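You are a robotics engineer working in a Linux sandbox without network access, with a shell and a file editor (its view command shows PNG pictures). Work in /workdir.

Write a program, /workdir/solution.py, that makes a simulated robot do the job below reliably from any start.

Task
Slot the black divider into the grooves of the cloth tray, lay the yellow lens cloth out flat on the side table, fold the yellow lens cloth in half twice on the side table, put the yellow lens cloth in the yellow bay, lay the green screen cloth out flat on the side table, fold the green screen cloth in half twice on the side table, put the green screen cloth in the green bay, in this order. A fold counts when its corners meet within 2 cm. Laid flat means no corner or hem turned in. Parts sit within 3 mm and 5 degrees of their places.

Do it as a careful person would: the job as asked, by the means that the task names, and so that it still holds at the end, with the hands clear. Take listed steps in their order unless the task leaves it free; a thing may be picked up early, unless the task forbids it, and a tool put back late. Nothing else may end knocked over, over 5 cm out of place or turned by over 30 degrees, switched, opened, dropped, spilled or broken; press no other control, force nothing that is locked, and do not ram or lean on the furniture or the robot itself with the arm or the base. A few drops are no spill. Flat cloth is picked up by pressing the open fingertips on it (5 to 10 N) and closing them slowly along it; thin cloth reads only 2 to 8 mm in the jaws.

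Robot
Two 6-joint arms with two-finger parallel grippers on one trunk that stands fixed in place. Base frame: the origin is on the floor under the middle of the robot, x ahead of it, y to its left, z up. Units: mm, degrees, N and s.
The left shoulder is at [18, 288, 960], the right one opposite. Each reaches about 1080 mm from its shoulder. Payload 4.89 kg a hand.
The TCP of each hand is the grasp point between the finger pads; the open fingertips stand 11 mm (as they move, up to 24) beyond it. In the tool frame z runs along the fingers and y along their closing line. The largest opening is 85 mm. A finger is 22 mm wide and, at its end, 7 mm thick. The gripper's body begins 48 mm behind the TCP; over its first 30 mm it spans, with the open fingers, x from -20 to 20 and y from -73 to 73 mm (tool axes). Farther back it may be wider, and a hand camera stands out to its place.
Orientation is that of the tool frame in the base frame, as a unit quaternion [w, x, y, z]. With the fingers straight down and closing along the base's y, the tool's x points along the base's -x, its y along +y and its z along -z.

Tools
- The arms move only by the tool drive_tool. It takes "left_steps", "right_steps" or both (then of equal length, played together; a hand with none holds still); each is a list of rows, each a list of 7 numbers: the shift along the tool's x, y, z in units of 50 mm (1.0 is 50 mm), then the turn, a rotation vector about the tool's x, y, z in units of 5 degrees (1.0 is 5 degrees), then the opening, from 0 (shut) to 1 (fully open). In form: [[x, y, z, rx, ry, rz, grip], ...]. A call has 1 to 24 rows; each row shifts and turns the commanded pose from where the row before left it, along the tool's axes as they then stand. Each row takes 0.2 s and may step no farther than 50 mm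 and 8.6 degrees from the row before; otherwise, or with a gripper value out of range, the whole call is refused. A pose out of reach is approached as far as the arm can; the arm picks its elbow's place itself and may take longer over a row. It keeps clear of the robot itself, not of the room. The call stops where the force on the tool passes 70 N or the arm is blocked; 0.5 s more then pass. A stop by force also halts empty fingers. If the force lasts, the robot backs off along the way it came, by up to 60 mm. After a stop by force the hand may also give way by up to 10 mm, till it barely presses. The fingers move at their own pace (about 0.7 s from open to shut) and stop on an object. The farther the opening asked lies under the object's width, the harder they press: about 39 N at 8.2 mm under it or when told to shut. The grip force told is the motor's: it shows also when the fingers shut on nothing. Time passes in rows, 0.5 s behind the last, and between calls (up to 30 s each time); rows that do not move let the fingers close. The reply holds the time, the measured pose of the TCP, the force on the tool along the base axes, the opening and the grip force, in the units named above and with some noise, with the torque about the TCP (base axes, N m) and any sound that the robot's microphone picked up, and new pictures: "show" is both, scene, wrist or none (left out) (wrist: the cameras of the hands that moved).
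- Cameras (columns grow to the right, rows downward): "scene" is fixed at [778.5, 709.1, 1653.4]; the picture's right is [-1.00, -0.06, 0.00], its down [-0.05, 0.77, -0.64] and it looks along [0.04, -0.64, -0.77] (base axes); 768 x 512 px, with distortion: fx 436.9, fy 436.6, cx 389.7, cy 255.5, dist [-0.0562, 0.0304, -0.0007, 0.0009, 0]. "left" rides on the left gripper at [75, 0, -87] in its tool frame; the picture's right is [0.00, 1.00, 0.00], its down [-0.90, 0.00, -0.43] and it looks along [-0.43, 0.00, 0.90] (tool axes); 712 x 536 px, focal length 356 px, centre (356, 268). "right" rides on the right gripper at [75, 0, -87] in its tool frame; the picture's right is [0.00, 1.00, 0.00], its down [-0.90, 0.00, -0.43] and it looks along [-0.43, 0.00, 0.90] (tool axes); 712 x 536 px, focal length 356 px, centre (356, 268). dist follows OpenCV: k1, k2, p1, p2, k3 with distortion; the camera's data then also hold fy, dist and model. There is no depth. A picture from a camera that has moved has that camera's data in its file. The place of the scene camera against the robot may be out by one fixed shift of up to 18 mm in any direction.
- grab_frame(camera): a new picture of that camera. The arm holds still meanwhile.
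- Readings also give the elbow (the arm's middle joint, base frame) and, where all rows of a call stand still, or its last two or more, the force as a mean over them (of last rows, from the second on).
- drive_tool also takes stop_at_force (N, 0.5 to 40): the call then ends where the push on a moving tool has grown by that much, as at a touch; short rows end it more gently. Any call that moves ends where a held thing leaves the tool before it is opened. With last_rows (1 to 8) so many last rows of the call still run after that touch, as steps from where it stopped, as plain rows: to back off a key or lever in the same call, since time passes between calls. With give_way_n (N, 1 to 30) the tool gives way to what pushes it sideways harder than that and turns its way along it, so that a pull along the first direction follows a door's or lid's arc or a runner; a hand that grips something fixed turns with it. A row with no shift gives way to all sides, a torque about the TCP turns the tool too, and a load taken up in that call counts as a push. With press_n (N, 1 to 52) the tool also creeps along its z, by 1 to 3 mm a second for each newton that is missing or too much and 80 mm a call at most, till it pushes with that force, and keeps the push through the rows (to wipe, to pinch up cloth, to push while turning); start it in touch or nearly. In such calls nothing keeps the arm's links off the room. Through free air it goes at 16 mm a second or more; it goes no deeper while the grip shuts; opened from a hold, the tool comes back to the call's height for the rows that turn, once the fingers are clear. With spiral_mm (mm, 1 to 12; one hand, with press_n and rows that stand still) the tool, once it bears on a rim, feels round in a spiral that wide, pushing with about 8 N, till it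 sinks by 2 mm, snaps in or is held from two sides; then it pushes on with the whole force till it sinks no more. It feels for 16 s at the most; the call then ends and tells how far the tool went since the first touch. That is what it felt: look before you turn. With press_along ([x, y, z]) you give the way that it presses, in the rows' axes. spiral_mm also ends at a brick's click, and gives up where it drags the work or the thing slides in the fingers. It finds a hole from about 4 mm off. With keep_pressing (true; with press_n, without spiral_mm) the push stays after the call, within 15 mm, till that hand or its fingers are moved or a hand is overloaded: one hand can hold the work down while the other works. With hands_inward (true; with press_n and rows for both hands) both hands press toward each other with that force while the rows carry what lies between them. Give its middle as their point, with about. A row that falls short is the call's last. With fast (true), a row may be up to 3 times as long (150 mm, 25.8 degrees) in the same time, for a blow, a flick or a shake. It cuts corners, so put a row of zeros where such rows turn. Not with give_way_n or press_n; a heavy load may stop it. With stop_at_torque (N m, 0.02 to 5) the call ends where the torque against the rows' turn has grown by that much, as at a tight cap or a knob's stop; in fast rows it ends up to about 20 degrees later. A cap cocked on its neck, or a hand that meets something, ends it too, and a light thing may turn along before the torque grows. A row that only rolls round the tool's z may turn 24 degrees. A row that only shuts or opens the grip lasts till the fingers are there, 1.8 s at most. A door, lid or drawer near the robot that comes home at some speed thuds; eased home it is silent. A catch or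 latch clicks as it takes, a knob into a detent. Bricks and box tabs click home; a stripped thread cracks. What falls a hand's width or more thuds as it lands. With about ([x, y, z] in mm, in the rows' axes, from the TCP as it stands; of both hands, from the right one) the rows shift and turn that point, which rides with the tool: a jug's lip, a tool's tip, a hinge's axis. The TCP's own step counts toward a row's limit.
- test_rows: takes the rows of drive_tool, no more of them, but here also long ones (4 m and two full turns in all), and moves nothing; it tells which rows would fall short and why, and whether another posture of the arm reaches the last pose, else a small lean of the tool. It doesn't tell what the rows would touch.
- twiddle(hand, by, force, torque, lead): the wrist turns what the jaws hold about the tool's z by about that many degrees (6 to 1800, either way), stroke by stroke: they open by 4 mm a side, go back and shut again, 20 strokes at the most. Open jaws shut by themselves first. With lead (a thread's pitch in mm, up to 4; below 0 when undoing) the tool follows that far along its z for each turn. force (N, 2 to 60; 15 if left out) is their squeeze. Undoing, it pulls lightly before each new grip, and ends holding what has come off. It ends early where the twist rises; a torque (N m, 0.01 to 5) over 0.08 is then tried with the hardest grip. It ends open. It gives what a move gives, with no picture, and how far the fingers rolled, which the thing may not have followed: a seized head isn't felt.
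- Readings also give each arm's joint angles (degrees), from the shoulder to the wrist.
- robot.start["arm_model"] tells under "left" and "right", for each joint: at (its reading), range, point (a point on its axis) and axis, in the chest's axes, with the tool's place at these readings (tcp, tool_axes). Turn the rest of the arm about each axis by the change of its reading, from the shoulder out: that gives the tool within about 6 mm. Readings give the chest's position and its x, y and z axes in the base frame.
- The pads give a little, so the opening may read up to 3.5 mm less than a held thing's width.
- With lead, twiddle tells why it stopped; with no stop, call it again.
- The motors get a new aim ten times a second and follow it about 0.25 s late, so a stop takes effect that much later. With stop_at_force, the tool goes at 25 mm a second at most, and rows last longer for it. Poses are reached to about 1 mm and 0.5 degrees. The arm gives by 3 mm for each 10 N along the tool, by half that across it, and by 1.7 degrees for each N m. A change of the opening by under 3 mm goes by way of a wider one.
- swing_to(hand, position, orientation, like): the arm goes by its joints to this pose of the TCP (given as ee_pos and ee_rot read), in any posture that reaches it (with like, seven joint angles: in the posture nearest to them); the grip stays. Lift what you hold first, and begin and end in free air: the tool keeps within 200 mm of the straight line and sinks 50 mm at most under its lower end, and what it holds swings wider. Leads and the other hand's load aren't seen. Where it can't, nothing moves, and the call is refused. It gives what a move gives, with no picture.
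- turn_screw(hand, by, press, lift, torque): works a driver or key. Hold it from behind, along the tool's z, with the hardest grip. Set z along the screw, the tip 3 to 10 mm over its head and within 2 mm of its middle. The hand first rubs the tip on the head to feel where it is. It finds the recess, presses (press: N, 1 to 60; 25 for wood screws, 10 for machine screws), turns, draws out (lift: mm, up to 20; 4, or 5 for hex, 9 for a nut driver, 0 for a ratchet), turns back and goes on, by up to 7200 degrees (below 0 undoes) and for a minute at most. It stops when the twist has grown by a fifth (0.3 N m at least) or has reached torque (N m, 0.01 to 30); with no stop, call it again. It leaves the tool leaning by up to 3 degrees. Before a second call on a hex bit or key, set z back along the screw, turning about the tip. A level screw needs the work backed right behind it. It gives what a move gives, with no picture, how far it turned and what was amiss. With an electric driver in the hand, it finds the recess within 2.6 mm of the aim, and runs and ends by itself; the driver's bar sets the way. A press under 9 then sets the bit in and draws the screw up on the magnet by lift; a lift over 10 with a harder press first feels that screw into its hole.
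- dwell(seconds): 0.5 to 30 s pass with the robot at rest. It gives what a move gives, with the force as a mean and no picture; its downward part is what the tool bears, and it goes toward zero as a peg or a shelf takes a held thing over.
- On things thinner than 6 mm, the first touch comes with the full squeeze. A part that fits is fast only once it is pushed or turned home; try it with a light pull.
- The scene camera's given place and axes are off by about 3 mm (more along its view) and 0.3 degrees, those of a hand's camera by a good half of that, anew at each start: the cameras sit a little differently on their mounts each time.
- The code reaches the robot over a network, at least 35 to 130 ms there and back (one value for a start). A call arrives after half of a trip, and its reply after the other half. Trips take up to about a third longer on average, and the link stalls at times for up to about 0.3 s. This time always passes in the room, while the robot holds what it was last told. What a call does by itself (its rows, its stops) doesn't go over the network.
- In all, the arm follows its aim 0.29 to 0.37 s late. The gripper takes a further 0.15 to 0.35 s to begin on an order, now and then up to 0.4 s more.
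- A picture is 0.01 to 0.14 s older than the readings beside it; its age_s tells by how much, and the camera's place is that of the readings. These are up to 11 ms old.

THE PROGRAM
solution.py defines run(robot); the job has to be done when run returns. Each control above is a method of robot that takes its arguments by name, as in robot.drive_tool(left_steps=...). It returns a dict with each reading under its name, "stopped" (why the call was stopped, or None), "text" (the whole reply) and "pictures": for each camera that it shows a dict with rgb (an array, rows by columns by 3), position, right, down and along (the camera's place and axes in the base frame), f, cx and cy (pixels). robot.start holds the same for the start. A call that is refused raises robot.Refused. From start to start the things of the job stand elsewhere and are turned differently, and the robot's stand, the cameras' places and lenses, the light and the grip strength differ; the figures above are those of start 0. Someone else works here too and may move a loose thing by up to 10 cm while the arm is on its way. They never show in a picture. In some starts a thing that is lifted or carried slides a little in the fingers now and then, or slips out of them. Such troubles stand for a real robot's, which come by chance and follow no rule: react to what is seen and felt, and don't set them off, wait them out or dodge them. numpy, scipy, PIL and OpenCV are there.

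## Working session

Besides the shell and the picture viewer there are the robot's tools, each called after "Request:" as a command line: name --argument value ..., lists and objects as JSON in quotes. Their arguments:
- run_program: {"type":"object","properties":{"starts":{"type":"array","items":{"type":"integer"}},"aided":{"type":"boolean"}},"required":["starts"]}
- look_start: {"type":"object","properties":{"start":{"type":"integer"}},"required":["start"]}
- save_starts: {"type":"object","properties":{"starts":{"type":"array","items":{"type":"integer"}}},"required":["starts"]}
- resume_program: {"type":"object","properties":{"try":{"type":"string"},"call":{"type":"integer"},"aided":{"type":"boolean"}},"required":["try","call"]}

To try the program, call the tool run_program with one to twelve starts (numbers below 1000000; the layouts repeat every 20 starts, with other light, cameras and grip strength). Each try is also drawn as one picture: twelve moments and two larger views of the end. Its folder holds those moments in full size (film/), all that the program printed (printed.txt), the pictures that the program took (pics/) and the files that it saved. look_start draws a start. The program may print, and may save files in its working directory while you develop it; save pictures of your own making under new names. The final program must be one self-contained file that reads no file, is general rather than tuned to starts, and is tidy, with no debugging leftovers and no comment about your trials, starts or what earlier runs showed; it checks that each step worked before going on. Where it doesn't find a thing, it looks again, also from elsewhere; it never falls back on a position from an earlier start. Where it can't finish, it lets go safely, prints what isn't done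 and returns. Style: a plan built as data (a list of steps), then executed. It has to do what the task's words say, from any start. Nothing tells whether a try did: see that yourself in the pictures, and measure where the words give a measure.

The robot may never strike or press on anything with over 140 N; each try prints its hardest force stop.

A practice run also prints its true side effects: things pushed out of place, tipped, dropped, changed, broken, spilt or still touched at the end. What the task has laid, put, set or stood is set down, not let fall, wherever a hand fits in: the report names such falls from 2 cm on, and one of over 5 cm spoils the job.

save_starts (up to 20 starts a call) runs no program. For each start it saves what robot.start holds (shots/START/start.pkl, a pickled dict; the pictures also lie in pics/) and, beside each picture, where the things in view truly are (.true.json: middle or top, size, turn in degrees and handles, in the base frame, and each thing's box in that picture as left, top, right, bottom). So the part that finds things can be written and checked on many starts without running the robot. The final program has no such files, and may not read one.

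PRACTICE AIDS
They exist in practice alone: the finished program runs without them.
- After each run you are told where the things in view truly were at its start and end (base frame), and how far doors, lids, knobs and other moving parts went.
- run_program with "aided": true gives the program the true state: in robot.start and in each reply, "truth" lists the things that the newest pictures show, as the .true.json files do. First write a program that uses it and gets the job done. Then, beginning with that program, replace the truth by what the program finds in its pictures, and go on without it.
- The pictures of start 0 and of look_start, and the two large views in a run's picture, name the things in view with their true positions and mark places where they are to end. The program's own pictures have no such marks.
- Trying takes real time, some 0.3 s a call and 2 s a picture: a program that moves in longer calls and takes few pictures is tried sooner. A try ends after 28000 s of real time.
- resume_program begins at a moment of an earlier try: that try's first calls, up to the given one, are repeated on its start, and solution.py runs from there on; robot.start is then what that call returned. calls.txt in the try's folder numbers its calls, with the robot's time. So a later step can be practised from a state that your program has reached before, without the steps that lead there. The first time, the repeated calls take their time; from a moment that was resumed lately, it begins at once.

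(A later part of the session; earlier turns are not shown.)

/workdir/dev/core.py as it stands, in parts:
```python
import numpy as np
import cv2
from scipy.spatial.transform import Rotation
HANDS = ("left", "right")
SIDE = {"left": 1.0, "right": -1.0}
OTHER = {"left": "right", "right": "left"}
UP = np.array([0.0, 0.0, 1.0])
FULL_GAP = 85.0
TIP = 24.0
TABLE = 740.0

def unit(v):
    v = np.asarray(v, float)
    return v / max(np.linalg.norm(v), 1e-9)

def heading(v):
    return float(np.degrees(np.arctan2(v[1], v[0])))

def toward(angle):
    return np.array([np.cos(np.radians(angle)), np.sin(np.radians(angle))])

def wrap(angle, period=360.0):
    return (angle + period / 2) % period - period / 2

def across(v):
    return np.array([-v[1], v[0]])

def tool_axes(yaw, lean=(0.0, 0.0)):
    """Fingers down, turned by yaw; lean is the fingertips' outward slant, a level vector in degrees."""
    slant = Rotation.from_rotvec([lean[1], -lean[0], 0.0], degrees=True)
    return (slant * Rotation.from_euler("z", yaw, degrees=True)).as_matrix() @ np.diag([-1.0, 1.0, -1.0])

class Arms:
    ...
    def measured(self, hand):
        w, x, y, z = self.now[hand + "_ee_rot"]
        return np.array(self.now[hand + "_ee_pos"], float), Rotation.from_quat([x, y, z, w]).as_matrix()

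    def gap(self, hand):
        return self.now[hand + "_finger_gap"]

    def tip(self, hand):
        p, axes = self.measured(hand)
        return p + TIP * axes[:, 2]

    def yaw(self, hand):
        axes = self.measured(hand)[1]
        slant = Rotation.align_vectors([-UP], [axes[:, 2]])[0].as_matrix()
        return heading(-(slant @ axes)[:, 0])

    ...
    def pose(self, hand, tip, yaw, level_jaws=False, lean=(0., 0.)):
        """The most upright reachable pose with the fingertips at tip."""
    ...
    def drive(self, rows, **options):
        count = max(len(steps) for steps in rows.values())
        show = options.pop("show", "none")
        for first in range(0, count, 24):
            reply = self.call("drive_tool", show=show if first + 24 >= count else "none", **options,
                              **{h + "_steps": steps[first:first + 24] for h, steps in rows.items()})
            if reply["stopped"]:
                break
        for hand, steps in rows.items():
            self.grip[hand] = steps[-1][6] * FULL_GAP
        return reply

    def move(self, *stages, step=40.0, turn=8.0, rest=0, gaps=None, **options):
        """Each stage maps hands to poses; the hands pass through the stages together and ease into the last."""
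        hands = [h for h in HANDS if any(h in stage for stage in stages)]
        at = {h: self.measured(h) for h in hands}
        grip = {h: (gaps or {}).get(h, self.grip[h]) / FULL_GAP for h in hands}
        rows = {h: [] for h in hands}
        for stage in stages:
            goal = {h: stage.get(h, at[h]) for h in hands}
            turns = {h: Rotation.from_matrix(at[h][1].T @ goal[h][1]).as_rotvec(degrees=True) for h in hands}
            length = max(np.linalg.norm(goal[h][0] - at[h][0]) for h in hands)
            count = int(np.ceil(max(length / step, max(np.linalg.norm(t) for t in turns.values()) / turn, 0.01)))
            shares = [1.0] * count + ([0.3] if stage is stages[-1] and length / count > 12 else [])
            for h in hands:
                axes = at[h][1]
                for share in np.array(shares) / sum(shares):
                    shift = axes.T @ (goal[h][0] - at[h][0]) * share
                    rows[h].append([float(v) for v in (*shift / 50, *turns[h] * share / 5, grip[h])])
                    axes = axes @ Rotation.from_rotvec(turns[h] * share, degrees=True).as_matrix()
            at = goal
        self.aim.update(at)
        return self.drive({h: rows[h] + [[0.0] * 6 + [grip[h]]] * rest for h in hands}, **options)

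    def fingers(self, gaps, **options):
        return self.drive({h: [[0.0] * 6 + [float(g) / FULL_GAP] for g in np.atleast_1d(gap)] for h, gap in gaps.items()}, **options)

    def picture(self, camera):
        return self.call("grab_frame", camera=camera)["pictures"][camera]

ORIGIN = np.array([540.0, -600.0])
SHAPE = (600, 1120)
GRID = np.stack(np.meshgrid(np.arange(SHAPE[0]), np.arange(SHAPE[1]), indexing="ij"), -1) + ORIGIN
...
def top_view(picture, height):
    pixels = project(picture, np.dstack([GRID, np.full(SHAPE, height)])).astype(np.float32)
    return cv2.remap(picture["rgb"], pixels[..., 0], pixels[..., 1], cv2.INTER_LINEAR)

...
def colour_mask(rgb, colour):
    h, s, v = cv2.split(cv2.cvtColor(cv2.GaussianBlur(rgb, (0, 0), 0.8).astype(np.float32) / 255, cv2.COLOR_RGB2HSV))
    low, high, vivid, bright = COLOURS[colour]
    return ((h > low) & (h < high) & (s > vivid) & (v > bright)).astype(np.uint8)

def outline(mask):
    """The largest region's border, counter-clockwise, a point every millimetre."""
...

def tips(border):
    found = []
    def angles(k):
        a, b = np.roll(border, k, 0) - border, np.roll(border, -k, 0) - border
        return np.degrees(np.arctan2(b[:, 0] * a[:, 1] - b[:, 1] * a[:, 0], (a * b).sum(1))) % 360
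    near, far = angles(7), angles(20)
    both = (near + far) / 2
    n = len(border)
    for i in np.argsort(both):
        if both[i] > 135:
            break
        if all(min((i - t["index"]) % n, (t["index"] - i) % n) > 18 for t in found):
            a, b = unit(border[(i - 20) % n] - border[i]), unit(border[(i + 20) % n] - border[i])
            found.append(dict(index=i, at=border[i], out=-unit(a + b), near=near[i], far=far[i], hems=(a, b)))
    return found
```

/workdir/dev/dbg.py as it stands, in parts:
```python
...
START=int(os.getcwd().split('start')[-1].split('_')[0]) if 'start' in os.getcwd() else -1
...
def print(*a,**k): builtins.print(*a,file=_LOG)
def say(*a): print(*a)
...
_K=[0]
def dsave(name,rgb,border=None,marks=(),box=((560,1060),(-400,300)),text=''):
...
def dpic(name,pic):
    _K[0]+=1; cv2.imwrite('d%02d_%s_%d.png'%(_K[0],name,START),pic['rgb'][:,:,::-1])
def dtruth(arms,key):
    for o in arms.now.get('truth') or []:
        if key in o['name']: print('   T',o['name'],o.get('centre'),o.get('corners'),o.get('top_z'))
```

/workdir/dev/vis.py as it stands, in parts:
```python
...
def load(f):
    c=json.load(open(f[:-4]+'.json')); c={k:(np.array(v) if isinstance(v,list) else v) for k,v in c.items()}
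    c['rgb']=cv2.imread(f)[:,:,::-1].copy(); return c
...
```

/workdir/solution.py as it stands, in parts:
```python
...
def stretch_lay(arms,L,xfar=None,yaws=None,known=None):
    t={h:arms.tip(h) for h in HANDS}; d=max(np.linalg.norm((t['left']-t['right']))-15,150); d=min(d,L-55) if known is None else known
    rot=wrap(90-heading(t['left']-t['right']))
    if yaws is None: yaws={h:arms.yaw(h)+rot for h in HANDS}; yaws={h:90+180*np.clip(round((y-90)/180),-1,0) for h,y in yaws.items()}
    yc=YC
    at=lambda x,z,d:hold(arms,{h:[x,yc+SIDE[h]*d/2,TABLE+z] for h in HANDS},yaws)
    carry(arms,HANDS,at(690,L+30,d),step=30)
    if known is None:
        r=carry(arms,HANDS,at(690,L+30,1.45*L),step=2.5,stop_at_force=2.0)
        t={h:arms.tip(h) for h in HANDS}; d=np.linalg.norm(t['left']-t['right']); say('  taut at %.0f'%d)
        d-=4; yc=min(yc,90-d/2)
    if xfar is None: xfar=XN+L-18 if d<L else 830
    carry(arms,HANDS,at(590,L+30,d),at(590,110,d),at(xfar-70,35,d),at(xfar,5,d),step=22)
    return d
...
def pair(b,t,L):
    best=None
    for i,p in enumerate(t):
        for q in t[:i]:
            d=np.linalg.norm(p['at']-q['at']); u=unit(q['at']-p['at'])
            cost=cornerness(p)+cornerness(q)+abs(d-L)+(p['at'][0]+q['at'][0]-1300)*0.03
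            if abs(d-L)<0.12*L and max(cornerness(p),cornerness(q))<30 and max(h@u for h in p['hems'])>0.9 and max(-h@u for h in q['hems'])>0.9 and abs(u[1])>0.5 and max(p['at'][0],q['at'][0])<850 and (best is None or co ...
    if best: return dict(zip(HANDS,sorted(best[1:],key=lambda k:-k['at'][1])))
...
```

```bash
cd /workdir; cat > dev/exp3.py <<'E'

class Lost(Exception): pass
def hold(arms,xyz,yaws,level=False):
    r={h:arms.pose(h,xyz[h],yaws[h],level) for h in xyz}
    if any(v is None for v in r.values()): raise Lost('reach')
    return r
def yaw_for(n,want): return want+wrap(heading(n)-90-want,180)
def quad(b):
    box=cv2.boxPoints(cv2.minAreaRect(b.astype('f4'))).astype(float)
    if cv2.contourArea(box.astype('f4'),True)<0: box=box[::-1]
    for reach in (25,8):
        lines=[]
        for a,c in zip(box,np.roll(box,-1,0)):
            u=unit(c-a); s=(b-a)@u/np.linalg.norm(c-a); p=b[(s>0.1)&(s<0.9)&(abs((b-a)@across(u))<reach)]
            if len(p)<10: lines.append((a,u)); continue
            l=cv2.fitLine(p.astype('f4'),cv2.DIST_HUBER,0,0.01,0.01).ravel(); lines.append((l[2:],l[:2]))
        box=np.array([p+u*np.linalg.solve(np.stack([u,-v],1),q-p)[0] for (p,u),(q,v) in zip(lines[-1:]+lines,lines)])
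    return np.roll(box,-np.argmin(box@[1,1]),0)   # near right, far right, far left, near left
def look(arms,colour,name,c=(755,-38),z=300):
    P={h:arms.pose(h,[min(c[0],760),c[1]+SIDE[h]*110,TABLE+z],0) for h in HANDS}
    r=arms.move(P,show='wrist',gaps={h:85 for h in HANDS},rest=1)
    return shape(arms,[r['pictures'][h] for h in HANDS],colour,name)
def shape(arms,pics,colour,name):
    views=[top_view(p,TABLE+1) for p in pics]; m=np.min([colour_mask(v,colour) for v in views],0); m[GRID[...,1]<-375]=0
    b=outline(m); Q=quad(b); side=np.sqrt(cv2.contourArea(b.astype('f4')))
    dsave(name,views[0],b,[(k,None,(255,0,0)) for k in Q],text='side %.0f'%side,box=((600,920),(-220,140)))
    print('  view',name,'side %.0f'%side,np.round(Q).tolist(),'edges',np.round(np.linalg.norm(Q-np.roll(Q,-1,0),axis=1)),'miss',[round(np.linalg.norm(b-k,axis=1).min(),1) for k in Q]); dtruth(arms,colour+(' l' if colour=='yellow' else ' s'))
    return b,Q
def close_look(arms,h,c,name,z=110,yaw=0):
    arms.move({OTHER[h]:arms.pose(OTHER[h],[640,-SIDE[h]*330,TABLE+280],0)})
    r=arms.move({h:arms.pose(h,[*(c+toward(yaw)*20),TABLE+z],yaw)},show='wrist',gaps={h:85},rest=1); dpic(name,r['pictures'][h])
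def pinch(arms,spots,op=46,bite=7,force=7,tag=''):
    poses={}
    for h,(q,n,yaw) in spots.items():
        c=q+n*(bite-op/2)
        poses[h]=[arms.pose(h,[*c,TABLE+z],yaw,True) for z in (70,4)]
        if any(p is None for p in poses[h]): raise Lost('reach')
    arms.move({h:p[0] for h,p in poses.items()},{h:p[1] for h,p in poses.items()},gaps={h:op for h in spots})
    arms.fingers({h:[op]*3 for h in spots},press_n=force)
    r=arms.fingers({h:[op*.7,op*.4,op*.15,0] for h in spots},press_n=force,show='wrist')
    for h in r['pictures']: dpic('pinch'+h[0]+tag,r['pictures'][h])
    g0={h:arms.gap(h) for h in spots}
    arms.move({h:(arms.measured(h)[0]+[0,0,15],arms.measured(h)[1]) for h in spots},step=8)
    say('PINCH',tag,[(h[0],g0[h],arms.gap(h)) for h in spots])
    if any(arms.gap(h)<0.6 for h in spots): raise Lost('missed')
def arc(arms,start,end,yaw0,yaw1,peak,last=6,n=8):
    st=[]
    for t in np.linspace(0,1,n+1)[1:]:
        z=last+(peak-last)*np.sin(np.pi*t)**0.8 if t<1 else last
        st.append(hold(arms,{h:[*(start[h]+(end[h]-start[h])*t),TABLE+z] for h in start},{h:yaw0[h]+(yaw1[h]-yaw0[h])*t for h in start}))
    return st
def leave(arms,outs,op=30,sweep=15):
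    arms.fingers({h:[op] for h in outs})
    st=[{h:(arms.measured(h)[0]+[*(outs[h]*sweep),z],arms.measured(h)[1]) for h in outs} for z in (2,70)]
    arms.move(*st,step=15)
def bis(Q,i): return unit(unit(Q[i]-Q[i-1])+unit(Q[i]-Q[(i+1)%4]))
def fold1(arms,Q,G=20):
    src={'left':2,'right':1}; dst={'left':3,'right':0}
    y0={h:yaw_for(bis(Q,src[h]),-SIDE[h]*45) for h in HANDS}; y1={h:yaw_for(bis(Q,dst[h]),-SIDE[h]*135) for h in HANDS}
    pinch(arms,{h:(Q[src[h]],bis(Q,src[h]),y0[h]) for h in HANDS},tag='f1')
    st=arc(arms,{h:arms.tip(h)[:2] for h in HANDS},{h:Q[dst[h]]-G*bis(Q,dst[h]) for h in HANDS},y0,y1,75)
    r=arms.move(*st[:4],step=15,show='scene'); dpic('mid',r['pictures']['scene'])
    r=arms.move(*st[4:],step=15,show='both')
    for k in r['pictures']: dpic('f1end'+k[0],r['pictures'][k])
    leave(arms,{h:bis(Q,dst[h]) for h in HANDS})
def fold2(arms,Q,G=20):
    h='left'; a=(Q[2]+Q[3])/2; z=(Q[0]+Q[1])/2; n=unit(a-z); y=yaw_for(n,0)
    arms.move({'right':arms.pose('right',[640,-330,TABLE+280],0)})
    pinch(arms,{h:(a,n,y)},tag='f2')
    st=arc(arms,{h:arms.tip(h)[:2]},{h:z+G*n},{h:y},{h:y},75,last=8)
    r=arms.move(*st[:4],step=15,show='both')
    for k in r['pictures']: dpic('f2mid'+k[0],r['pictures'][k])
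    r=arms.move(*st[4:],step=15,show='both')
    for k in r['pictures']: dpic('f2end'+k[0],r['pictures'][k])
    leave(arms,{h:-n})
def stow(arms,Q,bay,G=20):
    h='right'; a=(Q[0]+Q[1])/2; z=(Q[2]+Q[3])/2; n=unit(a-z); y=yaw_for(n,0); W=np.linalg.norm(a-z)
    arms.move({'left':arms.pose('left',[640,330,TABLE+280],0)})
    pinch(arms,{h:(a,n,y)},tag='stow')
    P=lambda x,y,z:{h:arms.pose(h,[x,y,TABLE+z],0)}
    t=arms.tip(h); x,yb=bay; ye=yb-W/2+G
    r=arms.move(P(t[0],t[1]+10,90),P(t[0],t[1],165),P(x,yb+60,165),P(x,yb+60,125),step=25,rest=2,show='both')
    for k in r['pictures']: dpic('hang'+k[0],r['pictures'][k])
    r=arms.move(P(x,yb+40,100),P(x,yb,70),P(x,ye+8,35),P(x,ye,12),step=12,show='both')
    for k in r['pictures']: dpic('bay'+k[0],r['pictures'][k])
    leave(arms,{h:np.array([0,-1.])},sweep=10)
    r=arms.move(P(x+10,yb,150),show='wrist',gaps={h:85},rest=1); dpic('inbay',r['pictures'][h])
def run(robot):
    arms=Arms(robot); colour='green'
    b,Q=look(arms,colour,'flat')
    fold1(arms,Q)
    b,Q=look(arms,colour,'half'); close_look(arms,'left',Q.mean(0),'halfnear',z=150)
    fold2(arms,Q)
    b,Q=look(arms,colour,'quarter'); close_look(arms,'right',Q.mean(0),'quarternear')
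    stow(arms,Q,(905,-455))
    say('real',time.time()-_T0)
E
cat dev/core.py dev/dbg.py dev/exp3.py > solution.py
```

```text
(no output)
```

Request:
resume_program --try "007_start101" --call 72 --aided true

```text
start 101: the program crashed; ended at 224 s after 1 calls; force stops 0; side effects: duster was pushed out of place; picture: runs/008_start101/film.png
truly, at the start (base frame, mm): black divider middle [661.0, -270.0, 767.0], turned -90.0 degrees; yellow lens cloth middle [875.0, 17.0, 759.0]; side table top [860.0, -35.0, 740.0], turned 0.0 degrees; yellow bay top [734.0, -455.0, 744.0], turned -90.0 degrees; green screen cloth middle [827.0, -300.0, 757.0]; green bay top [905.0, -455.0, 744.0], turned -90.0 degrees; divider stand middle [661.0, -269.0, 747.0], turned -90.0 degrees; cloth tray middle [820.0, -455.0, 760.0], turned -90.0 degrees
truly, at the end (base frame, mm): black divider middle [654.0, 329.0, 767.0], turned -90.0 degrees; yellow lens cloth middle [773.0, 283.0, 758.0]; side table top [860.0, -35.0, 740.0], turned 0.0 degrees; yellow bay top [734.0, -455.0, 744.0], turned -90.0 degrees; green screen cloth middle [816.0, -295.0, 750.0]; green bay top [905.0, -455.0, 744.0], turned -90.0 degrees; microfibre cloth middle [753.0, 220.0, 763.0]; new carbon filter middle [981.0, -136.0, 745.0], turned 20.0 degrees; divider stand middle [651.0, 330.0, 747.0], turned -90.0 degrees; cloth tray middle [820.0, -455.0, 760.0], turned -90.0 degrees
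Traceback (most recent call last):
  File "solution.py", line 311, in run
    fold1(arms,Q)
    ~~~~~^^^^^^^^
  File "solution.py", line 280, in fold1
    pinch(arms,{h:(Q[src[h]],bis(Q,src[h]),y0[h]) for h in HANDS},tag='f1')
    ~~~~~^^^^^^^^^^^^^^^^^^^^^^^^^^^^^^^^^^^^^^^^^^^^^^^^^^^^^^^^^^^^^^^^^^
  File "solution.py", line 257, in pinch
    if any(p is None for p in poses[h]): raise Lost('reach')
                                         ^^^^^^^^^^^^^^^^^^^
<run_path>.Lost: reach
```

```bash
cd /workdir; python - <<'E'
s=open('dev/core.py').read()
a=s.index('    def move(self'); b=s.index('    def fingers(')
s=s[:a]+'''    def rows(self, stages, step, turn, gaps):
        """Rows through the stages, easing into the last, and the stage that each row belongs to."""
        hands = [h for h in HANDS if any(h in stage for stage in stages)]
        at = {h: self.measured(h) for h in hands}
        rows, owner = {h: [] for h in hands}, []
        for index, stage in enumerate(stages):
            goal = {h: stage.get(h, at[h]) for h in hands}
            turns = {h: Rotation.from_matrix(at[h][1].T @ goal[h][1]).as_rotvec(degrees=True) for h in hands}
            length = max(np.linalg.norm(goal[h][0] - at[h][0]) for h in hands)
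            count = int(np.ceil(max(length / step, max(np.linalg.norm(t) for t in turns.values()) / turn, 0.01)))
            shares = [1.0] * count + ([0.3] if index == len(stages) - 1 and length / count > 12 else [])
            owner += [index] * len(shares)
            for h in hands:
                axes, grip = at[h][1], gaps.get(h, self.grip[h]) / FULL_GAP
                for share in np.array(shares) / sum(shares):
                    shift = axes.T @ (goal[h][0] - at[h][0]) * share
                    rows[h].append([float(v) for v in (*shift / 50, *turns[h] * share / 5, grip)])
                    axes = axes @ Rotation.from_rotvec(turns[h] * share, degrees=True).as_matrix()
            at = goal
        self.aim.update(at)  #D
        return rows, owner

    def move(self, *stages, step=45.0, turn=8.4, rest=0, gaps=None, holding=(), **options):
        """Each stage maps hands to poses; the hands pass through the stages together."""
        if any(pose is None for stage in stages for pose in stage.values()):
            raise Setback("a place is out of reach")
        for _ in range(4):
            rows, owner = self.rows(stages, step, turn, gaps or {})
            reply = self.drive({h: r + [[0.0] * 6 + r[-1][6:]] * rest for h, r in rows.items()}, **options)
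            if any(self.gap(h) < EMPTY_GAP for h in holding):
                raise Setback("the grip was lost")
            if "left the tool" not in (reply["stopped"] or ""):
                break
            stages = stages[owner[min(self.last_row, len(owner)) - 1]:]
        return reply

'''+s[b:]
s=s.replace('''            if reply["stopped"]:
                break
        for hand''','''            if reply["stopped"]:
                row = re.search(r"row (\\d+)", reply["stopped"])
                self.last_row = first + (int(row.group(1)) if row else 1)
                break
        for hand''')
s=s.replace('import numpy as np\n','import re\n\nimport numpy as np\n',1)
s=s.replace('TABLE = 740.0\n','TABLE = 740.0\nEMPTY_GAP = 0.7\n\nclass Setback(Exception):\n    pass\n')
s=s[:s.index('def tips(border)')]
open('dev/core.py','w').write(s)
E
cat > dev/cloth.py <<'E'

CLOTH = 240.0
EDGE = 610.0
SPOT_Y = -45.0
OPENING, BITE, TILT = 36.0, 9.0, 3.0


def fit_line(points):
    middle = points.mean(0)
    way = np.linalg.svd(points - middle, full_matrices=False)[2][0]
    return middle, way * np.sign(way @ (points[-1] - points[0]))


def crossing(first, second):
    (p, u), (q, v) = first, second
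    return p + u * np.linalg.lstsq(np.stack([u, -v], 1), q - p, rcond=None)[0][0]


def cell(points):
    index = np.round(np.asarray(points) - ORIGIN).astype(int)
    return np.clip(index[..., 0], 0, SHAPE[0] - 1), np.clip(index[..., 1], 0, SHAPE[1] - 1)


def patch(middle, way, length, width):
    """Points that cover a rectangle."""
    a, b = np.meshgrid(np.arange(-length / 2, length / 2 + 1, 2), np.arange(-width / 2, width / 2 + 1, 2))
    return middle + a.reshape(-1, 1) * way + b.reshape(-1, 1) * across(way)


class Corner:
    """A point of a cloth's outline, with how much it looks like one of the four sewn corners."""

    def __init__(self, view, index):
        border = view.border
        self.sides = [np.roll(border, -index, 0), np.roll(border[::-1], index + 1, 0)]
        lines = [fit_line(side[6:32]) for side in self.sides]
        self.hems = [way for _, way in lines]
        self.angle = np.degrees(np.arccos(np.clip(self.hems[0] @ self.hems[1], -1, 1)))
        self.out = -unit(self.hems[0] + self.hems[1])
        near = np.vstack([side[:12] for side in self.sides])
        self.at = near[np.argmax(near @ self.out)]
        apex = crossing(*lines)
        self.blunt = min(np.linalg.norm(near - apex, axis=1).min(), 30.0)
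        if self.blunt < 5:
            self.at = (apex + self.at) / 2
        self.straight = [self.straight_run(side) for side in self.sides]
        inside = patch(self.at - 26 * self.out, self.out, 40, 60)
        creases = view.creases[cell(inside)][view.core[cell(inside)]]
        self.creased = float(np.percentile(creases, 95)) if len(creases) > 20 else 10.0
        self.flaw = (max(abs(self.angle - 90) - 6, 0) / 8 + max(self.blunt - 3, 0) / 2
                     + max(50 - min(self.straight), 0) / 20 + max(self.creased - 1.2, 0))

    @staticmethod
    def straight_run(side):
        for length in range(20, min(len(side) // 2, 270), 5):
            run = side[4:length]
            if np.abs((run - run[0]) @ across(unit(run[-1] - run[0]))).max() > 1.5 + 0.018 * length:
                break
        return length - 5


class ClothView:
    """One cloth as it lies on the table, seen from above."""

    def __init__(self, pictures, colour):
        self.tops = [top_view(picture, TABLE + 1) for picture in pictures]
        self.mask = np.min([colour_mask(top, colour) for top in self.tops], 0)
        self.mask[GRID[..., 1] < -372] = 0
        self.border = outline(self.mask)
        if self.border is None:
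            raise Setback(f"the {colour} cloth is not in view")
        self.side = np.sqrt(cv2.contourArea(self.border.astype(np.float32)))
        self.middle = self.border.mean(0)
        self.core = cv2.erode(self.mask, np.ones((9, 9), np.uint8)) > 0
        shade = [np.log(cv2.GaussianBlur(top.astype(np.float32).sum(2), (0, 0), 1.3) + 20) for top in self.tops]
        self.creases = 100 * np.mean([np.hypot(*np.gradient(s)) for s in shade], 0)
        self.corners = [Corner(self, index) for index in self.sharp_points()]

    def sharp_points(self):
        a, b = np.roll(self.border, 18, 0) - self.border, np.roll(self.border, -18, 0) - self.border
        angles = np.degrees(np.arctan2(b[:, 0] * a[:, 1] - b[:, 1] * a[:, 0], (a * b).sum(1))) % 360
        found = []
        for index in np.argsort(angles):
            if angles[index] < 145 and all(abs(wrap(index - other, len(angles))) > 22 for other in found):
                found.append(index)
        return found

    def quad(self):
        """Where the four sides cross: near right, far right, far left, near left."""
        box = cv2.boxPoints(cv2.minAreaRect(self.border.astype(np.float32))).astype(float)
        if cv2.contourArea(box.astype(np.float32), True) < 0:
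            box = box[::-1]
        for reach in (25, 8):
            lines = []
            for a, b in zip(box, np.roll(box, -1, 0)):
                way = unit(b - a)
                share = (self.border - a) @ way / np.linalg.norm(b - a)
                near = self.border[(abs(share - 0.5) < 0.4) & (abs((self.border - a) @ across(way)) < reach)]
                if len(near) > 20:
                    line = cv2.fitLine(near.astype(np.float32), cv2.DIST_HUBER, 0, 0.01, 0.01).ravel()
                    a, way = line[2:], line[:2]
                lines.append((a, way))
            box = np.array([crossing(lines[k - 1], lines[k]) for k in range(4)])
        return np.roll(box, -np.argmin(box.sum(1)), 0)

    def misfit(self):
        """The sides' lengths, how far each corner is missing, and how far the outline strays from the sides."""
        quad = self.quad()
        sides = np.linalg.norm(np.roll(quad, -1, 0) - quad, axis=1)
        missing = np.array([np.linalg.norm(self.border - corner, axis=1).min() for corner in quad])
        stray = max(abs(cv2.pointPolygonTest(quad.astype(np.float32), tuple(p), True)) for p in self.border[::3])
        return sides, missing, stray

    def is_flat(self):
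        sides, missing, stray = self.misfit()
        return self.side > CLOTH - 7 and sides.min() > CLOTH - 12 and missing.max() < 6 and stray < 6


def bisector(quad, k):
    return unit(unit(quad[k] - quad[k - 1]) + unit(quad[k] - quad[(k + 1) % 4]))


def jaw_yaw(line, near):
    """The yaw nearest to near at which the jaws close along the line."""
    return near + wrap(heading(line) - 90 - near, 180)


class ClothWork:
    def __init__(self, arms, colour):
        self.arms, self.colour = arms, colour
        self.dice = np.random.default_rng(0)
        self.dice = np.random.default_rng(START)  #D
        self.near = np.array([755.0, SPOT_Y])

    def at(self, hand, place, height, yaw, **options):
        return self.arms.pose(hand, [*place, TABLE + height], yaw, **options)

    def aside(self, hand):
        return self.at(hand, (620, SPOT_Y + SIDE[hand] * 340), 260, 0)

    def look(self, tag=""):
        x, y = min(self.near[0], 750), self.near[1]
        poses = {h: self.at(h, (x, y + SIDE[h] * 110), 310, 0) for h in HANDS}
        reply = self.arms.move(poses, gaps=dict.fromkeys(HANDS, FULL_GAP), rest=1, show="wrist")
        self.near = np.array([755.0, SPOT_Y])
        view = ClothView(list(reply["pictures"].values()), self.colour)
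        dview(self.arms, view, "look" + tag)  #D
        return view

    def peek(self, hand, place, tag=""):
        reply = self.arms.move({hand: self.at(hand, place, 230, 0)}, gaps={hand: FULL_GAP}, rest=1, show="wrist")
        view = ClothView([reply["pictures"][hand]], self.colour)
        dview(self.arms, view, tag)  #D
        return view

    def pinch_poses(self, hand, edge, out, yaw):
        middle = edge + out * (BITE - OPENING / 2)
        return [self.at(hand, middle, height, yaw, level_jaws=True, lean=-TILT * out) for height in (70, 4)]

    def pinch(self, grips, tag=""):
        """Each hand presses with one finger just off the cloth's edge and one on the cloth, and shuts slowly."""
        arms = self.arms
        poses = {h: self.pinch_poses(h, *grip) for h, grip in grips.items()}
        arms.move(*({h: poses[h][k] for h in grips} for k in (0, 1)), gaps=dict.fromkeys(grips, OPENING))
        arms.fingers(dict.fromkeys(grips, [OPENING] * 3), press_n=7)
        arms.fingers(dict.fromkeys(grips, OPENING * np.array([0.7, 0.4, 0.15, 0])), press_n=7)
        g0 = {h: arms.gap(h) for h in grips}  #D
        try:  #D
            arms.move({h: arms.shifted(h, 20 * UP) for h in grips}, step=8, holding=grips)
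        finally:  #D
            say("PINCH", tag, [(h[0], g0[h], arms.gap(h)) for h in grips])  #D

    def let_go(self, outs, sweep=15.0):
        """Open, brush the freed corner outward, and rise."""
        arms = self.arms
        arms.fingers(dict.fromkeys(outs, 28.0))
        arms.move(*({h: arms.shifted(h, [*(sweep * out), rise]) for h, out in outs.items()} for rise in (1, 70)), step=18)

    def clear_of_things(self, corner):
        x, y = corner.at + 15 * corner.out
        return y < 88 and y > -350 and x > EDGE + 4 and not (x > 872 - 0.37 * min(y + 73, 0) and -245 < y < -15)

    def pick_up(self, view, far_from):
        """Take the heap by the point that looks most like a free corner."""
        def cost(corner):
            lead = 0 if far_from is None else np.linalg.norm(corner.at - far_from) / 12
            return min(corner.flaw, 8) + self.dice.uniform(0, 1.5) - lead
        for corner in sorted(filter(self.clear_of_things, view.corners), key=cost):
            for hand in HANDS if corner.at[1] > SPOT_Y else HANDS[::-1]:
                grip = corner.at, corner.out, jaw_yaw(corner.out, 0)
                if None not in self.pinch_poses(hand, *grip):
                    self.arms.move({OTHER[hand]: self.aside(OTHER[hand])})
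                    self.pinch({hand: grip}, "heap")
                    return hand
        raise Setback("no edge of the cloth is free")

    def trail(self, hand, yaw):
        """Hang the cloth from one hand, then draw it out along the table."""
        arms, side, x = self.arms, SIDE[hand], EDGE + 130
        start = SPOT_Y - side * 150
        tip = arms.tip(hand)
        arms.move({hand: self.at(hand, (min(tip[0], 800), tip[1]), 200, arms.yaw(hand)), OTHER[hand]: self.aside(OTHER[hand])},
                  {hand: self.at(hand, (x, SPOT_Y), 345, yaw)}, step=35, holding=[hand], rest=2)
        dside(self, hand)  #D
        arms.move({hand: self.at(hand, (x, start), 335, yaw)}, step=30, holding=[hand], rest=2)
        arms.move({hand: self.at(hand, (x, start + side * 290), 60, yaw)},
                  {hand: self.at(hand, (x, start + side * 345), 35, yaw, lean=(0, -side * 15))}, step=28, holding=[hand])
        return self.peek(OTHER[hand], (x, start + side * 30), "trail")

    def spread(self, yaws, distance=None):
        """Hang the cloth between both hands and draw it over the table's front edge onto the table."""
        arms, middle = self.arms, SPOT_Y
        depth = OPENING - BITE

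        def stage(x, height, width, turn=0):
            return {h: self.at(h, (x, middle + SIDE[h] * width / 2), height, yaws[h] + SIDE[h] * turn) for h in HANDS}

        high = CLOTH + 15
        if distance is None:
            slack = np.clip(np.linalg.norm(arms.tip("left") - arms.tip("right")) - 25, 150, 250)
            arms.move(stage(EDGE + 80, high, slack), step=32, holding=HANDS)
            arms.move(stage(EDGE + 80, high, 1.4 * CLOTH), step=2.5, stop_at_force=2.0, holding=HANDS)
            width = np.linalg.norm(arms.tip("left") - arms.tip("right")) - 10
            say("  taut at %.0f" % (width + 10))  #D
            middle = min(SPOT_Y, SPOT_Y + 115 - width / 2)
        else:
            width = distance
            arms.move(stage(EDGE + 80, high, width - 8), step=32, holding=HANDS)
        end = EDGE + 18 + CLOTH - 0.7 * depth if width < CLOTH - 10 else EDGE + 215
        arms.move(stage(EDGE - 18, high, width), stage(EDGE - 18, 120, width), stage(end - 70, 35, width, 20 * (distance is not None)),
                  stage(end, 5, width, 45 * (distance is not None)), step=24, holding=HANDS)
        return width

    def hem_yaws(self, places):
        """The yaws at which the jaws close across the line between two places, cameras outward."""
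        turn = heading(places["left"] - places["right"]) - 90
        return {h: wrap(turn) - SIDE[h] * 90 for h in HANDS}

    def join(self, hand, edge, out, tag=""):
        """Add the free hand's grip to the holding hand's, and spread the cloth between them."""
        arms, holder = self.arms, OTHER[hand]
        wanted = self.hem_yaws({hand: edge, holder: arms.tip(holder)[:2]})
        turn = wanted["left"] + 90
        self.pinch({hand: (edge, out, jaw_yaw(out, np.clip(wanted[hand], -90, 90)))}, tag)
        return self.spread({h: -SIDE[h] * 90 for h in HANDS})

    def open_up(self, view, far_from):
        """From a heap to a sheet: corner, far corner's hem, then the corner that hangs out between them."""
        arms = self.arms
        hand = self.pick_up(view, far_from)
        other = OTHER[hand]
        for yaw in (0, -60, 60):
            view = self.trail(hand, yaw * SIDE[hand])
            held = arms.tip(hand)[:2]
            tip = max(view.corners, key=lambda c: SIDE[hand] * (held[1] - c.at[1]))
            length = np.linalg.norm(tip.at - held)
            say("  trail length %.0f flaw %.1f" % (length, tip.flaw))  #D
            if length < 1.1 * CLOTH:
                arms.move({hand: arms.shifted(hand, -20 * UP), other: self.aside(other)})
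                self.let_go({hand: np.zeros(2)})
                return held
            if tip.flaw < 2.5:
                break
        k = int(np.argmax(tip.straight))
        edge, out = tip.sides[k][42], across(tip.hems[k])
        out = out * np.sign(out @ tip.out)
        if tip.flaw >= 2.5:
            edge, out = tip.at, tip.out
        width = self.join(other, edge, out, "tip")
        if width > CLOTH - 10:
            self.let_go({other: np.zeros(2)})
            view = self.peek(other, (EDGE + 120, SPOT_Y + SIDE[other] * 70), "apex")
            held = arms.tip(hand)[:2]
            apex = min((c for c in view.corners if c.at[0] < held[0] - 70), key=lambda c: c.flaw + (c.at[0] - EDGE) / 25, default=None)
            if apex is None:
                raise Setback("no corner hangs out")
            self.join(other, apex.at, apex.out, "apex")
        self.let_go({h: np.array([1.0, 0.0]) for h in HANDS})

    def hem_ends(self, view):
        """Two corners with one whole hem between them, if the view shows any."""
        pairs = []
        for a, b in itertools.combinations(filter(self.clear_of_things, view.corners), 2):
            line = b.at - a.at
            length, way = np.linalg.norm(line), unit(line)
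            aligned = min(max(hem @ way for hem in a.hems), max(-hem @ way for hem in b.hems))
            if -28 < length - CLOTH < 12 and aligned > 0.93 and max(a.flaw, b.flaw) < 4.5:
                pairs.append((a.flaw + b.flaw + abs(length - CLOTH) / 8 + 2 * abs(way[0]) + (a.at[0] + b.at[0]) / 400, a, b))
        for _, a, b in sorted(pairs, key=lambda pair: pair[0]):
            ends = dict(zip(HANDS, sorted((a, b), key=lambda c: -c.at[1])))
            yaws = self.hem_yaws({h: c.at for h, c in ends.items()})
            grips = {h: (c.at, c.out, jaw_yaw(c.out, yaws[h])) for h, c in ends.items()}
            if abs(yaws["left"] + 90) < 65 and all(None not in self.pinch_poses(h, *grips[h]) for h in HANDS):
                return grips
        return None

    def relay(self, grips):
        self.pinch(grips, "relay")
        self.spread({h: -SIDE[h] * 90 for h in HANDS}, CLOTH - 1.41 * (OPENING - BITE))
        self.let_go({h: toward(SIDE[h] * 45) for h in HANDS})

    def recover(self):
        """Set down whatever is still held, in the middle of the free place."""
        arms = self.arms
        held = [h for h in HANDS if arms.grip[h] == 0 and arms.gap(h) >= EMPTY_GAP]
        for hand in HANDS:
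            if hand not in held[:1] and arms.tip(hand)[2] < TABLE + 100:
                self.let_go({hand: np.zeros(2)})
        if held:
            hand = held[0]
            arms.fingers({OTHER[hand]: 40.0})
            if arms.tip(hand)[2] > TABLE + 45:
                yaw = arms.yaw(hand)
                arms.move({hand: self.at(hand, (EDGE + 70, arms.tip(hand)[1]), 320, yaw), OTHER[hand]: self.aside(OTHER[hand])},
                          {hand: self.at(hand, (EDGE + 130, SPOT_Y - SIDE[hand] * 130), 320, yaw)},
                          {hand: self.at(hand, (EDGE + 130, SPOT_Y + SIDE[hand] * 110), 20, yaw)}, step=30)
            self.let_go({hand: np.zeros(2)})

    def lay_flat(self):
        far_from = None
        for _ in range(30):
            dtime()  #D
            try:
                view = self.look()
                if view.is_flat():
                    return view
                grips = self.hem_ends(view)
                far_from = self.relay(grips) if grips else self.open_up(view, far_from)
            except Setback as trouble:
                say("SETBACK", trouble)  #D
                far_from = None
                self.recover()
        raise Setback("the cloth would not lie flat")

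    def swing(self, ends, yaws, peak, last):
        """Carry the held edge over in a low arch."""
        arms = self.arms
        starts = {h: (arms.tip(h)[:2], arms.yaw(h)) for h in ends}
        stages = []
        for t in np.linspace(0, 1, 9)[1:]:
            height = last + (peak - last) * abs(np.sin(np.pi * t)) ** 0.8
            stages.append({h: self.at(h, p + t * (ends[h] - p), height, y + t * wrap(yaws[h] - y)) for h, (p, y) in starts.items()})
        arms.move(*stages, step=15, holding=ends)

    def fold_toward(self, view):
        quad, depth = view.quad(), OPENING - BITE
        far, near = {"left": 2, "right": 1}, {"left": 3, "right": 0}
        self.pinch({h: (quad[k], bisector(quad, k), jaw_yaw(bisector(quad, k), -SIDE[h] * 45)) for h, k in far.items()}, "fold1")
        outs = {h: bisector(quad, k) for h, k in near.items()}
        self.swing({h: quad[k] - depth * outs[h] for h, k in near.items()},
                   {h: jaw_yaw(outs[h], -SIDE[h] * 135) for h in HANDS}, 75, 7)
        dshots(self.arms, "f1", HANDS)  #D
        self.let_go(outs)

    def fold_across(self, view):
        quad, depth, hand = view.quad(), OPENING - BITE, "left"
        edge, goal = quad[2:].mean(0), quad[:2].mean(0)
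        out = unit(edge - goal)
        self.arms.move({"right": self.aside("right")})
        self.pinch({hand: (edge, out, jaw_yaw(out, 0))}, "fold2")
        self.swing({hand: goal + depth * out}, {hand: jaw_yaw(out, 0)}, 75, 10)
        dshots(self.arms, "f2", [hand])  #D
        self.let_go({hand: -out})

    def stow(self, view, bay):
        quad, depth, hand, arms = view.quad(), OPENING - BITE, "right", self.arms
        edge, crease = quad[:2].mean(0), quad[2:].mean(0)
        out, width = unit(edge - crease), np.linalg.norm(edge - crease)
        arms.move({"left": self.aside("left")})
        self.pinch({hand: (edge, out, jaw_yaw(out, 0))}, "stow")
        tip, (x, y) = arms.tip(hand)[:2], bay
        end = y - width / 2 + depth
        path = [(tip - 15 * out, 90), (tip, 160), ((x, y + 60), 160), ((x, y + 60), 122)]
        arms.move(*({hand: self.at(hand, p, z, 0)} for p, z in path), step=28, rest=2, holding=[hand])
        dshots(arms, "hang", [hand])  #D
        path = [((x, y + 40), 95), ((x, y), 62), ((x, end + 8), 30), ((x, end), 14)]
        arms.move(*({hand: self.at(hand, p, z, 0)} for p, z in path), step=12, holding=[hand])
        self.let_go({hand: np.array([0, -1.0])}, 10)
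E
python - <<'E'
s=open('/workdir/dev/core.py').read()
s=s.replace('import re\n','import itertools\nimport re\n',1)
s=s.replace('    def yaw(self, hand):','''    def shifted(self, hand, shift):
        p, axes = self.measured(hand)
        return p + shift, axes

    def yaw(self, hand):''')
open('/workdir/dev/core.py','w').write(s)
s=open('/workdir/dev/dbg.py').read()
s+='''
class TimeUp(Exception): pass
LIMIT=1500
def dtime():
    if time.time()-_T0>LIMIT: raise TimeUp()
def dview(arms,v,name):
    good=sorted(v.corners,key=lambda c:c.flaw)[:4]
    sides,miss,stray=v.misfit()
    dsave(name,v.tops[0],v.border[::3],[(c.at,c.out,(255,0,0) if c.flaw<2.5 else (0,0,255)) for c in v.corners],box=((590,990),(-370,170)),text='s%.0f m%.0f y%.0f '%(v.side,miss.max(),stray)+' '.join('%.1f'%c.flaw for c in good))
    print('  view d%02d'%_K[0],name,'side %.0f'%v.side,'sides',np.round(sides).astype(int).tolist(),'miss',np.round(miss,1).tolist(),'stray %.1f'%stray)
    print('     C',[(np.round(c.at).astype(int).tolist(),'f%.1f a%.0f b%.1f c%.1f'%(c.flaw,c.angle,c.blunt,c.creased),c.straight) for c in good])
    for i,t in enumerate(v.tops): cv2.imwrite('t%02d_%d.jpg'%(_K[0],i),t[:,:,::-1],[1,95])
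    dtruth(arms,'n cloth' if v.border is None else '')if 0 else None
    for o in arms.now.get('truth') or []:
        if 'corners' in o and 'micro' not in o['name'] and abs(o['centre'][1]-v.middle[1])<100: print('     T',o['name'][:6],o['corners'],o['top_z'])
def dshots(arms,name,cams):
    for c in cams: dpic(name+c[0],arms.picture(c))
def dside(w,hand):
    o=OTHER[hand]; arms=w.arms; t=arms.tip(hand); way=toward(-SIDE[o]*50); ax=tool_axes(-SIDE[o]*50,way*62)
    r=arms.move({o:(np.array([*(t[:2]-way*190),TABLE+200]),ax)},show='wrist',gaps={o:85}); p=dict(r['pictures'][o]); p['rgb']=p['rgb'][::-1,::-1][:,156:556]; dpic('side',p)
    arms.move({o:w.aside(o)})
def dclose(w,hand,c,name,z=120,yaw=0):
    r=w.arms.move({OTHER[hand]:w.aside(OTHER[hand]),hand:w.at(hand,c+toward(yaw)*25,z,yaw)},show='wrist',gaps={hand:85},rest=1); p=dict(r['pictures'][hand]); p['rgb']=p['rgb'][::-1,::-1]; dpic(name,p)
'''
open('/workdir/dev/dbg.py','w').write(s)
E
cat > dev/exp4.py <<'E'

def find(arms,name):
    for o in arms.now.get('truth') or []:
        if o['name']==name: return o
def prelude(arms,colour):
    st=find(arms,'divider stand') or find(arms,'black divider'); x,y,_=st['centre']; yaw=st['yaw']
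    P=lambda x,y,z,yaw:{'left':arms.pose('left',[x,y,z],yaw,True)}
    arms.move(P(x,y,860,yaw),P(x,y,743,yaw),gaps={'left':68}); arms.fingers({'left':[30]})
    arms.move(P(648,y,746,-90),P(648,330,746,-90),P(648,330,744,-90),step=30); arms.fingers({'left':[68]})
    arms.move(P(648,330,900,-90))
    if colour=='green':
        R=lambda x,y,z,yaw:{'right':arms.pose('right',[x,y,z],yaw,True)}
        arms.move(R(870,20,850,30),R(870,20,750,30),gaps={'right':85})
        arms.fingers({'right':[0]}); arms.move(R(800,0,980,30),R(734,-455,980,0),R(734,-455,790,0)); arms.fingers({'right':[60]})
        arms.move(R(700,-400,1000,0))
def run(robot):
    global OPENING,BITE,TILT
    arms=Arms(robot); v=START%100
    colour='yellow' if v%2==0 else 'green'; prelude(arms,colour)
    OPENING,BITE,TILT=[(36,9,3),(36,9,0),(32,10,4.5)][v//2%3]
    w=ClothWork(arms,colour)
    if colour=='green': w.near=np.array([800,-200.])
    try:
        while True:
            view=w.lay_flat(); say('FLAT at',arms.now['clock'])
            try:
                w.fold_toward(view); view=w.look('half')
                dclose(w,'left',view.middle,'half',150)
                w.fold_across(view); view=w.look('quarter')
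                dclose(w,'right',view.middle,'quarter')
                bay=np.array((734,-455.) if colour=='yellow' else (905,-455.))
                w.stow(view,bay); dclose(w,'right',bay,'bay',150); break
            except Setback as e:
                say('SETBACK',e); w.recover()
    except TimeUp: pass
    say('real',time.time()-_T0)
E
cat dev/core.py dev/dbg.py dev/cloth.py dev/exp4.py > solution.py; python - <<'E'
import os,sys,pickle,numpy as np,cv2
os.chdir('/tmp'); g={}; exec(open('/workdir/solution.py').read(),g)
s=pickle.load(open('/workdir/shots/0/start.pkl','rb'))
class R: start=s
a=g['Arms'](R()); w=g['ClothWork'](a,'yellow')
for h in g['HANDS']:
    S=g['SIDE'][h]
    for p,z in (((740,-45-S*150),335),((740,-45),345),((750,-45+S*110),310),((750,-200+S*110),310),((690,-45+S*100),255),((800,-300),200),((800,50),200),((620,-45+S*340),260)):
        r=w.at(h,p,z,0); print(h,p,z,None if r is None else np.round(np.degrees(np.arccos(-r[1][2,2]))))
v=g['ClothView']([s['pictures']['scene']],'yellow'); print(v.side,[(c.at,c.flaw) for c in v.corners],v.misfit())
E
```

```text
Traceback (most recent call last):
  File "<stdin>", line 5, in <module>
  File "<string>", line 387, in __init__
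  File "numpy/random/_generator.pyx", line 5082, in numpy.random._generator.default_rng
  File "numpy/random/_pcg64.pyx", line 123, in numpy.random._pcg64.PCG64.__init__
  File "numpy/random/bit_generator.pyx", line 535, in numpy.random.bit_generator.BitGenerator.__init__
  File "numpy/random/bit_generator.pyx", line 315, in numpy.random.bit_generator.SeedSequence.__init__
  File "numpy/random/bit_generator.pyx", line 389, in numpy.random.bit_generator.SeedSequence.get_assembled_entropy
  File "numpy/random/bit_generator.pyx", line 140, in numpy.random.bit_generator._coerce_to_uint32_array
  File "numpy/random/bit_generator.pyx", line 70, in numpy.random.bit_generator._int_to_uint32_array
ValueError: expected non-negative integer
```

```bash
cd /workdir; sed -i 's/default_rng(START)/default_rng(abs(START))/' dev/cloth.py; cat dev/core.py dev/dbg.py dev/cloth.py dev/exp4.py > solution.py; python - <<'E'
import os,sys,pickle,numpy as np,cv2,time
os.chdir('/tmp'); g={}; exec(open('/workdir/solution.py').read(),g)
s=pickle.load(open('/workdir/shots/0/start.pkl','rb'))
class R: start=s
a=g['Arms'](R()); w=g['ClothWork'](a,'yellow')
for h in g['HANDS']:
    S=g['SIDE'][h]
    for p,z in (((740,-45-S*150),335),((740,-45),345),((750,-45+S*110),310),((750,-200+S*110),310),((690,-45+S*100),255),((800,-300),200),((800,50),200),((620,-45+S*340),260)):
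        r=w.at(h,p,z,0); print(h,p,z,None if r is None else np.round(np.degrees(np.arccos(-r[1][2,2]))))
t=time.time();v=g['ClothView']([s['pictures']['scene']],'yellow'); print(v.side,[(c.at,c.flaw) for c in v.corners],v.misfit(),time.time()-t)
E
```

```text
left (740, -195.0) 335 19.0
left (740, -45) 345 3.0
left (750, 65.0) 310 0.0
left (750, -90.0) 310 6.0
left (690, 55.0) 255 0.0
left (800, -300) 200 35.0
left (800, 50) 200 0.0
left (620, 295.0) 260 0.0
right (740, 105.0) 335 8.0
right (740, -45) 345 0.0
right (750, -155.0) 310 0.0
right (750, -310.0) 310 0.0
right (690, -145.0) 255 0.0
right (800, -300) 200 0.0
right (800, 50) 200 1.0
right (620, -385.0) 260 0.0
125.0852810521771 [(array([791.18070865, -29.02532714]), np.float64(12.961320597153692)), (array([962.8634288 ,  36.54628481]), np.float64(8.201373511113434)), (array([830.69941991, -48.97477655]), np.float64(2.729148078731538)), (array([795.7737399 ,  74.14487524]), np.float64(5.05183781948944)), (array([914.71196771,  60.59751188]), np.float64(13.073052357084865)), (array([933.27435461, -14.39109613]), np.float64(13.167736037892169))] (array([132.9516  , 109.791824, 203.08322 , 101.04494 ], dtype=float32), array([ 6.53115702, 23.6887185 , 12.6766411 , 20.2609135 ]), 21.14132645384238) 0.24353528022766113
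```

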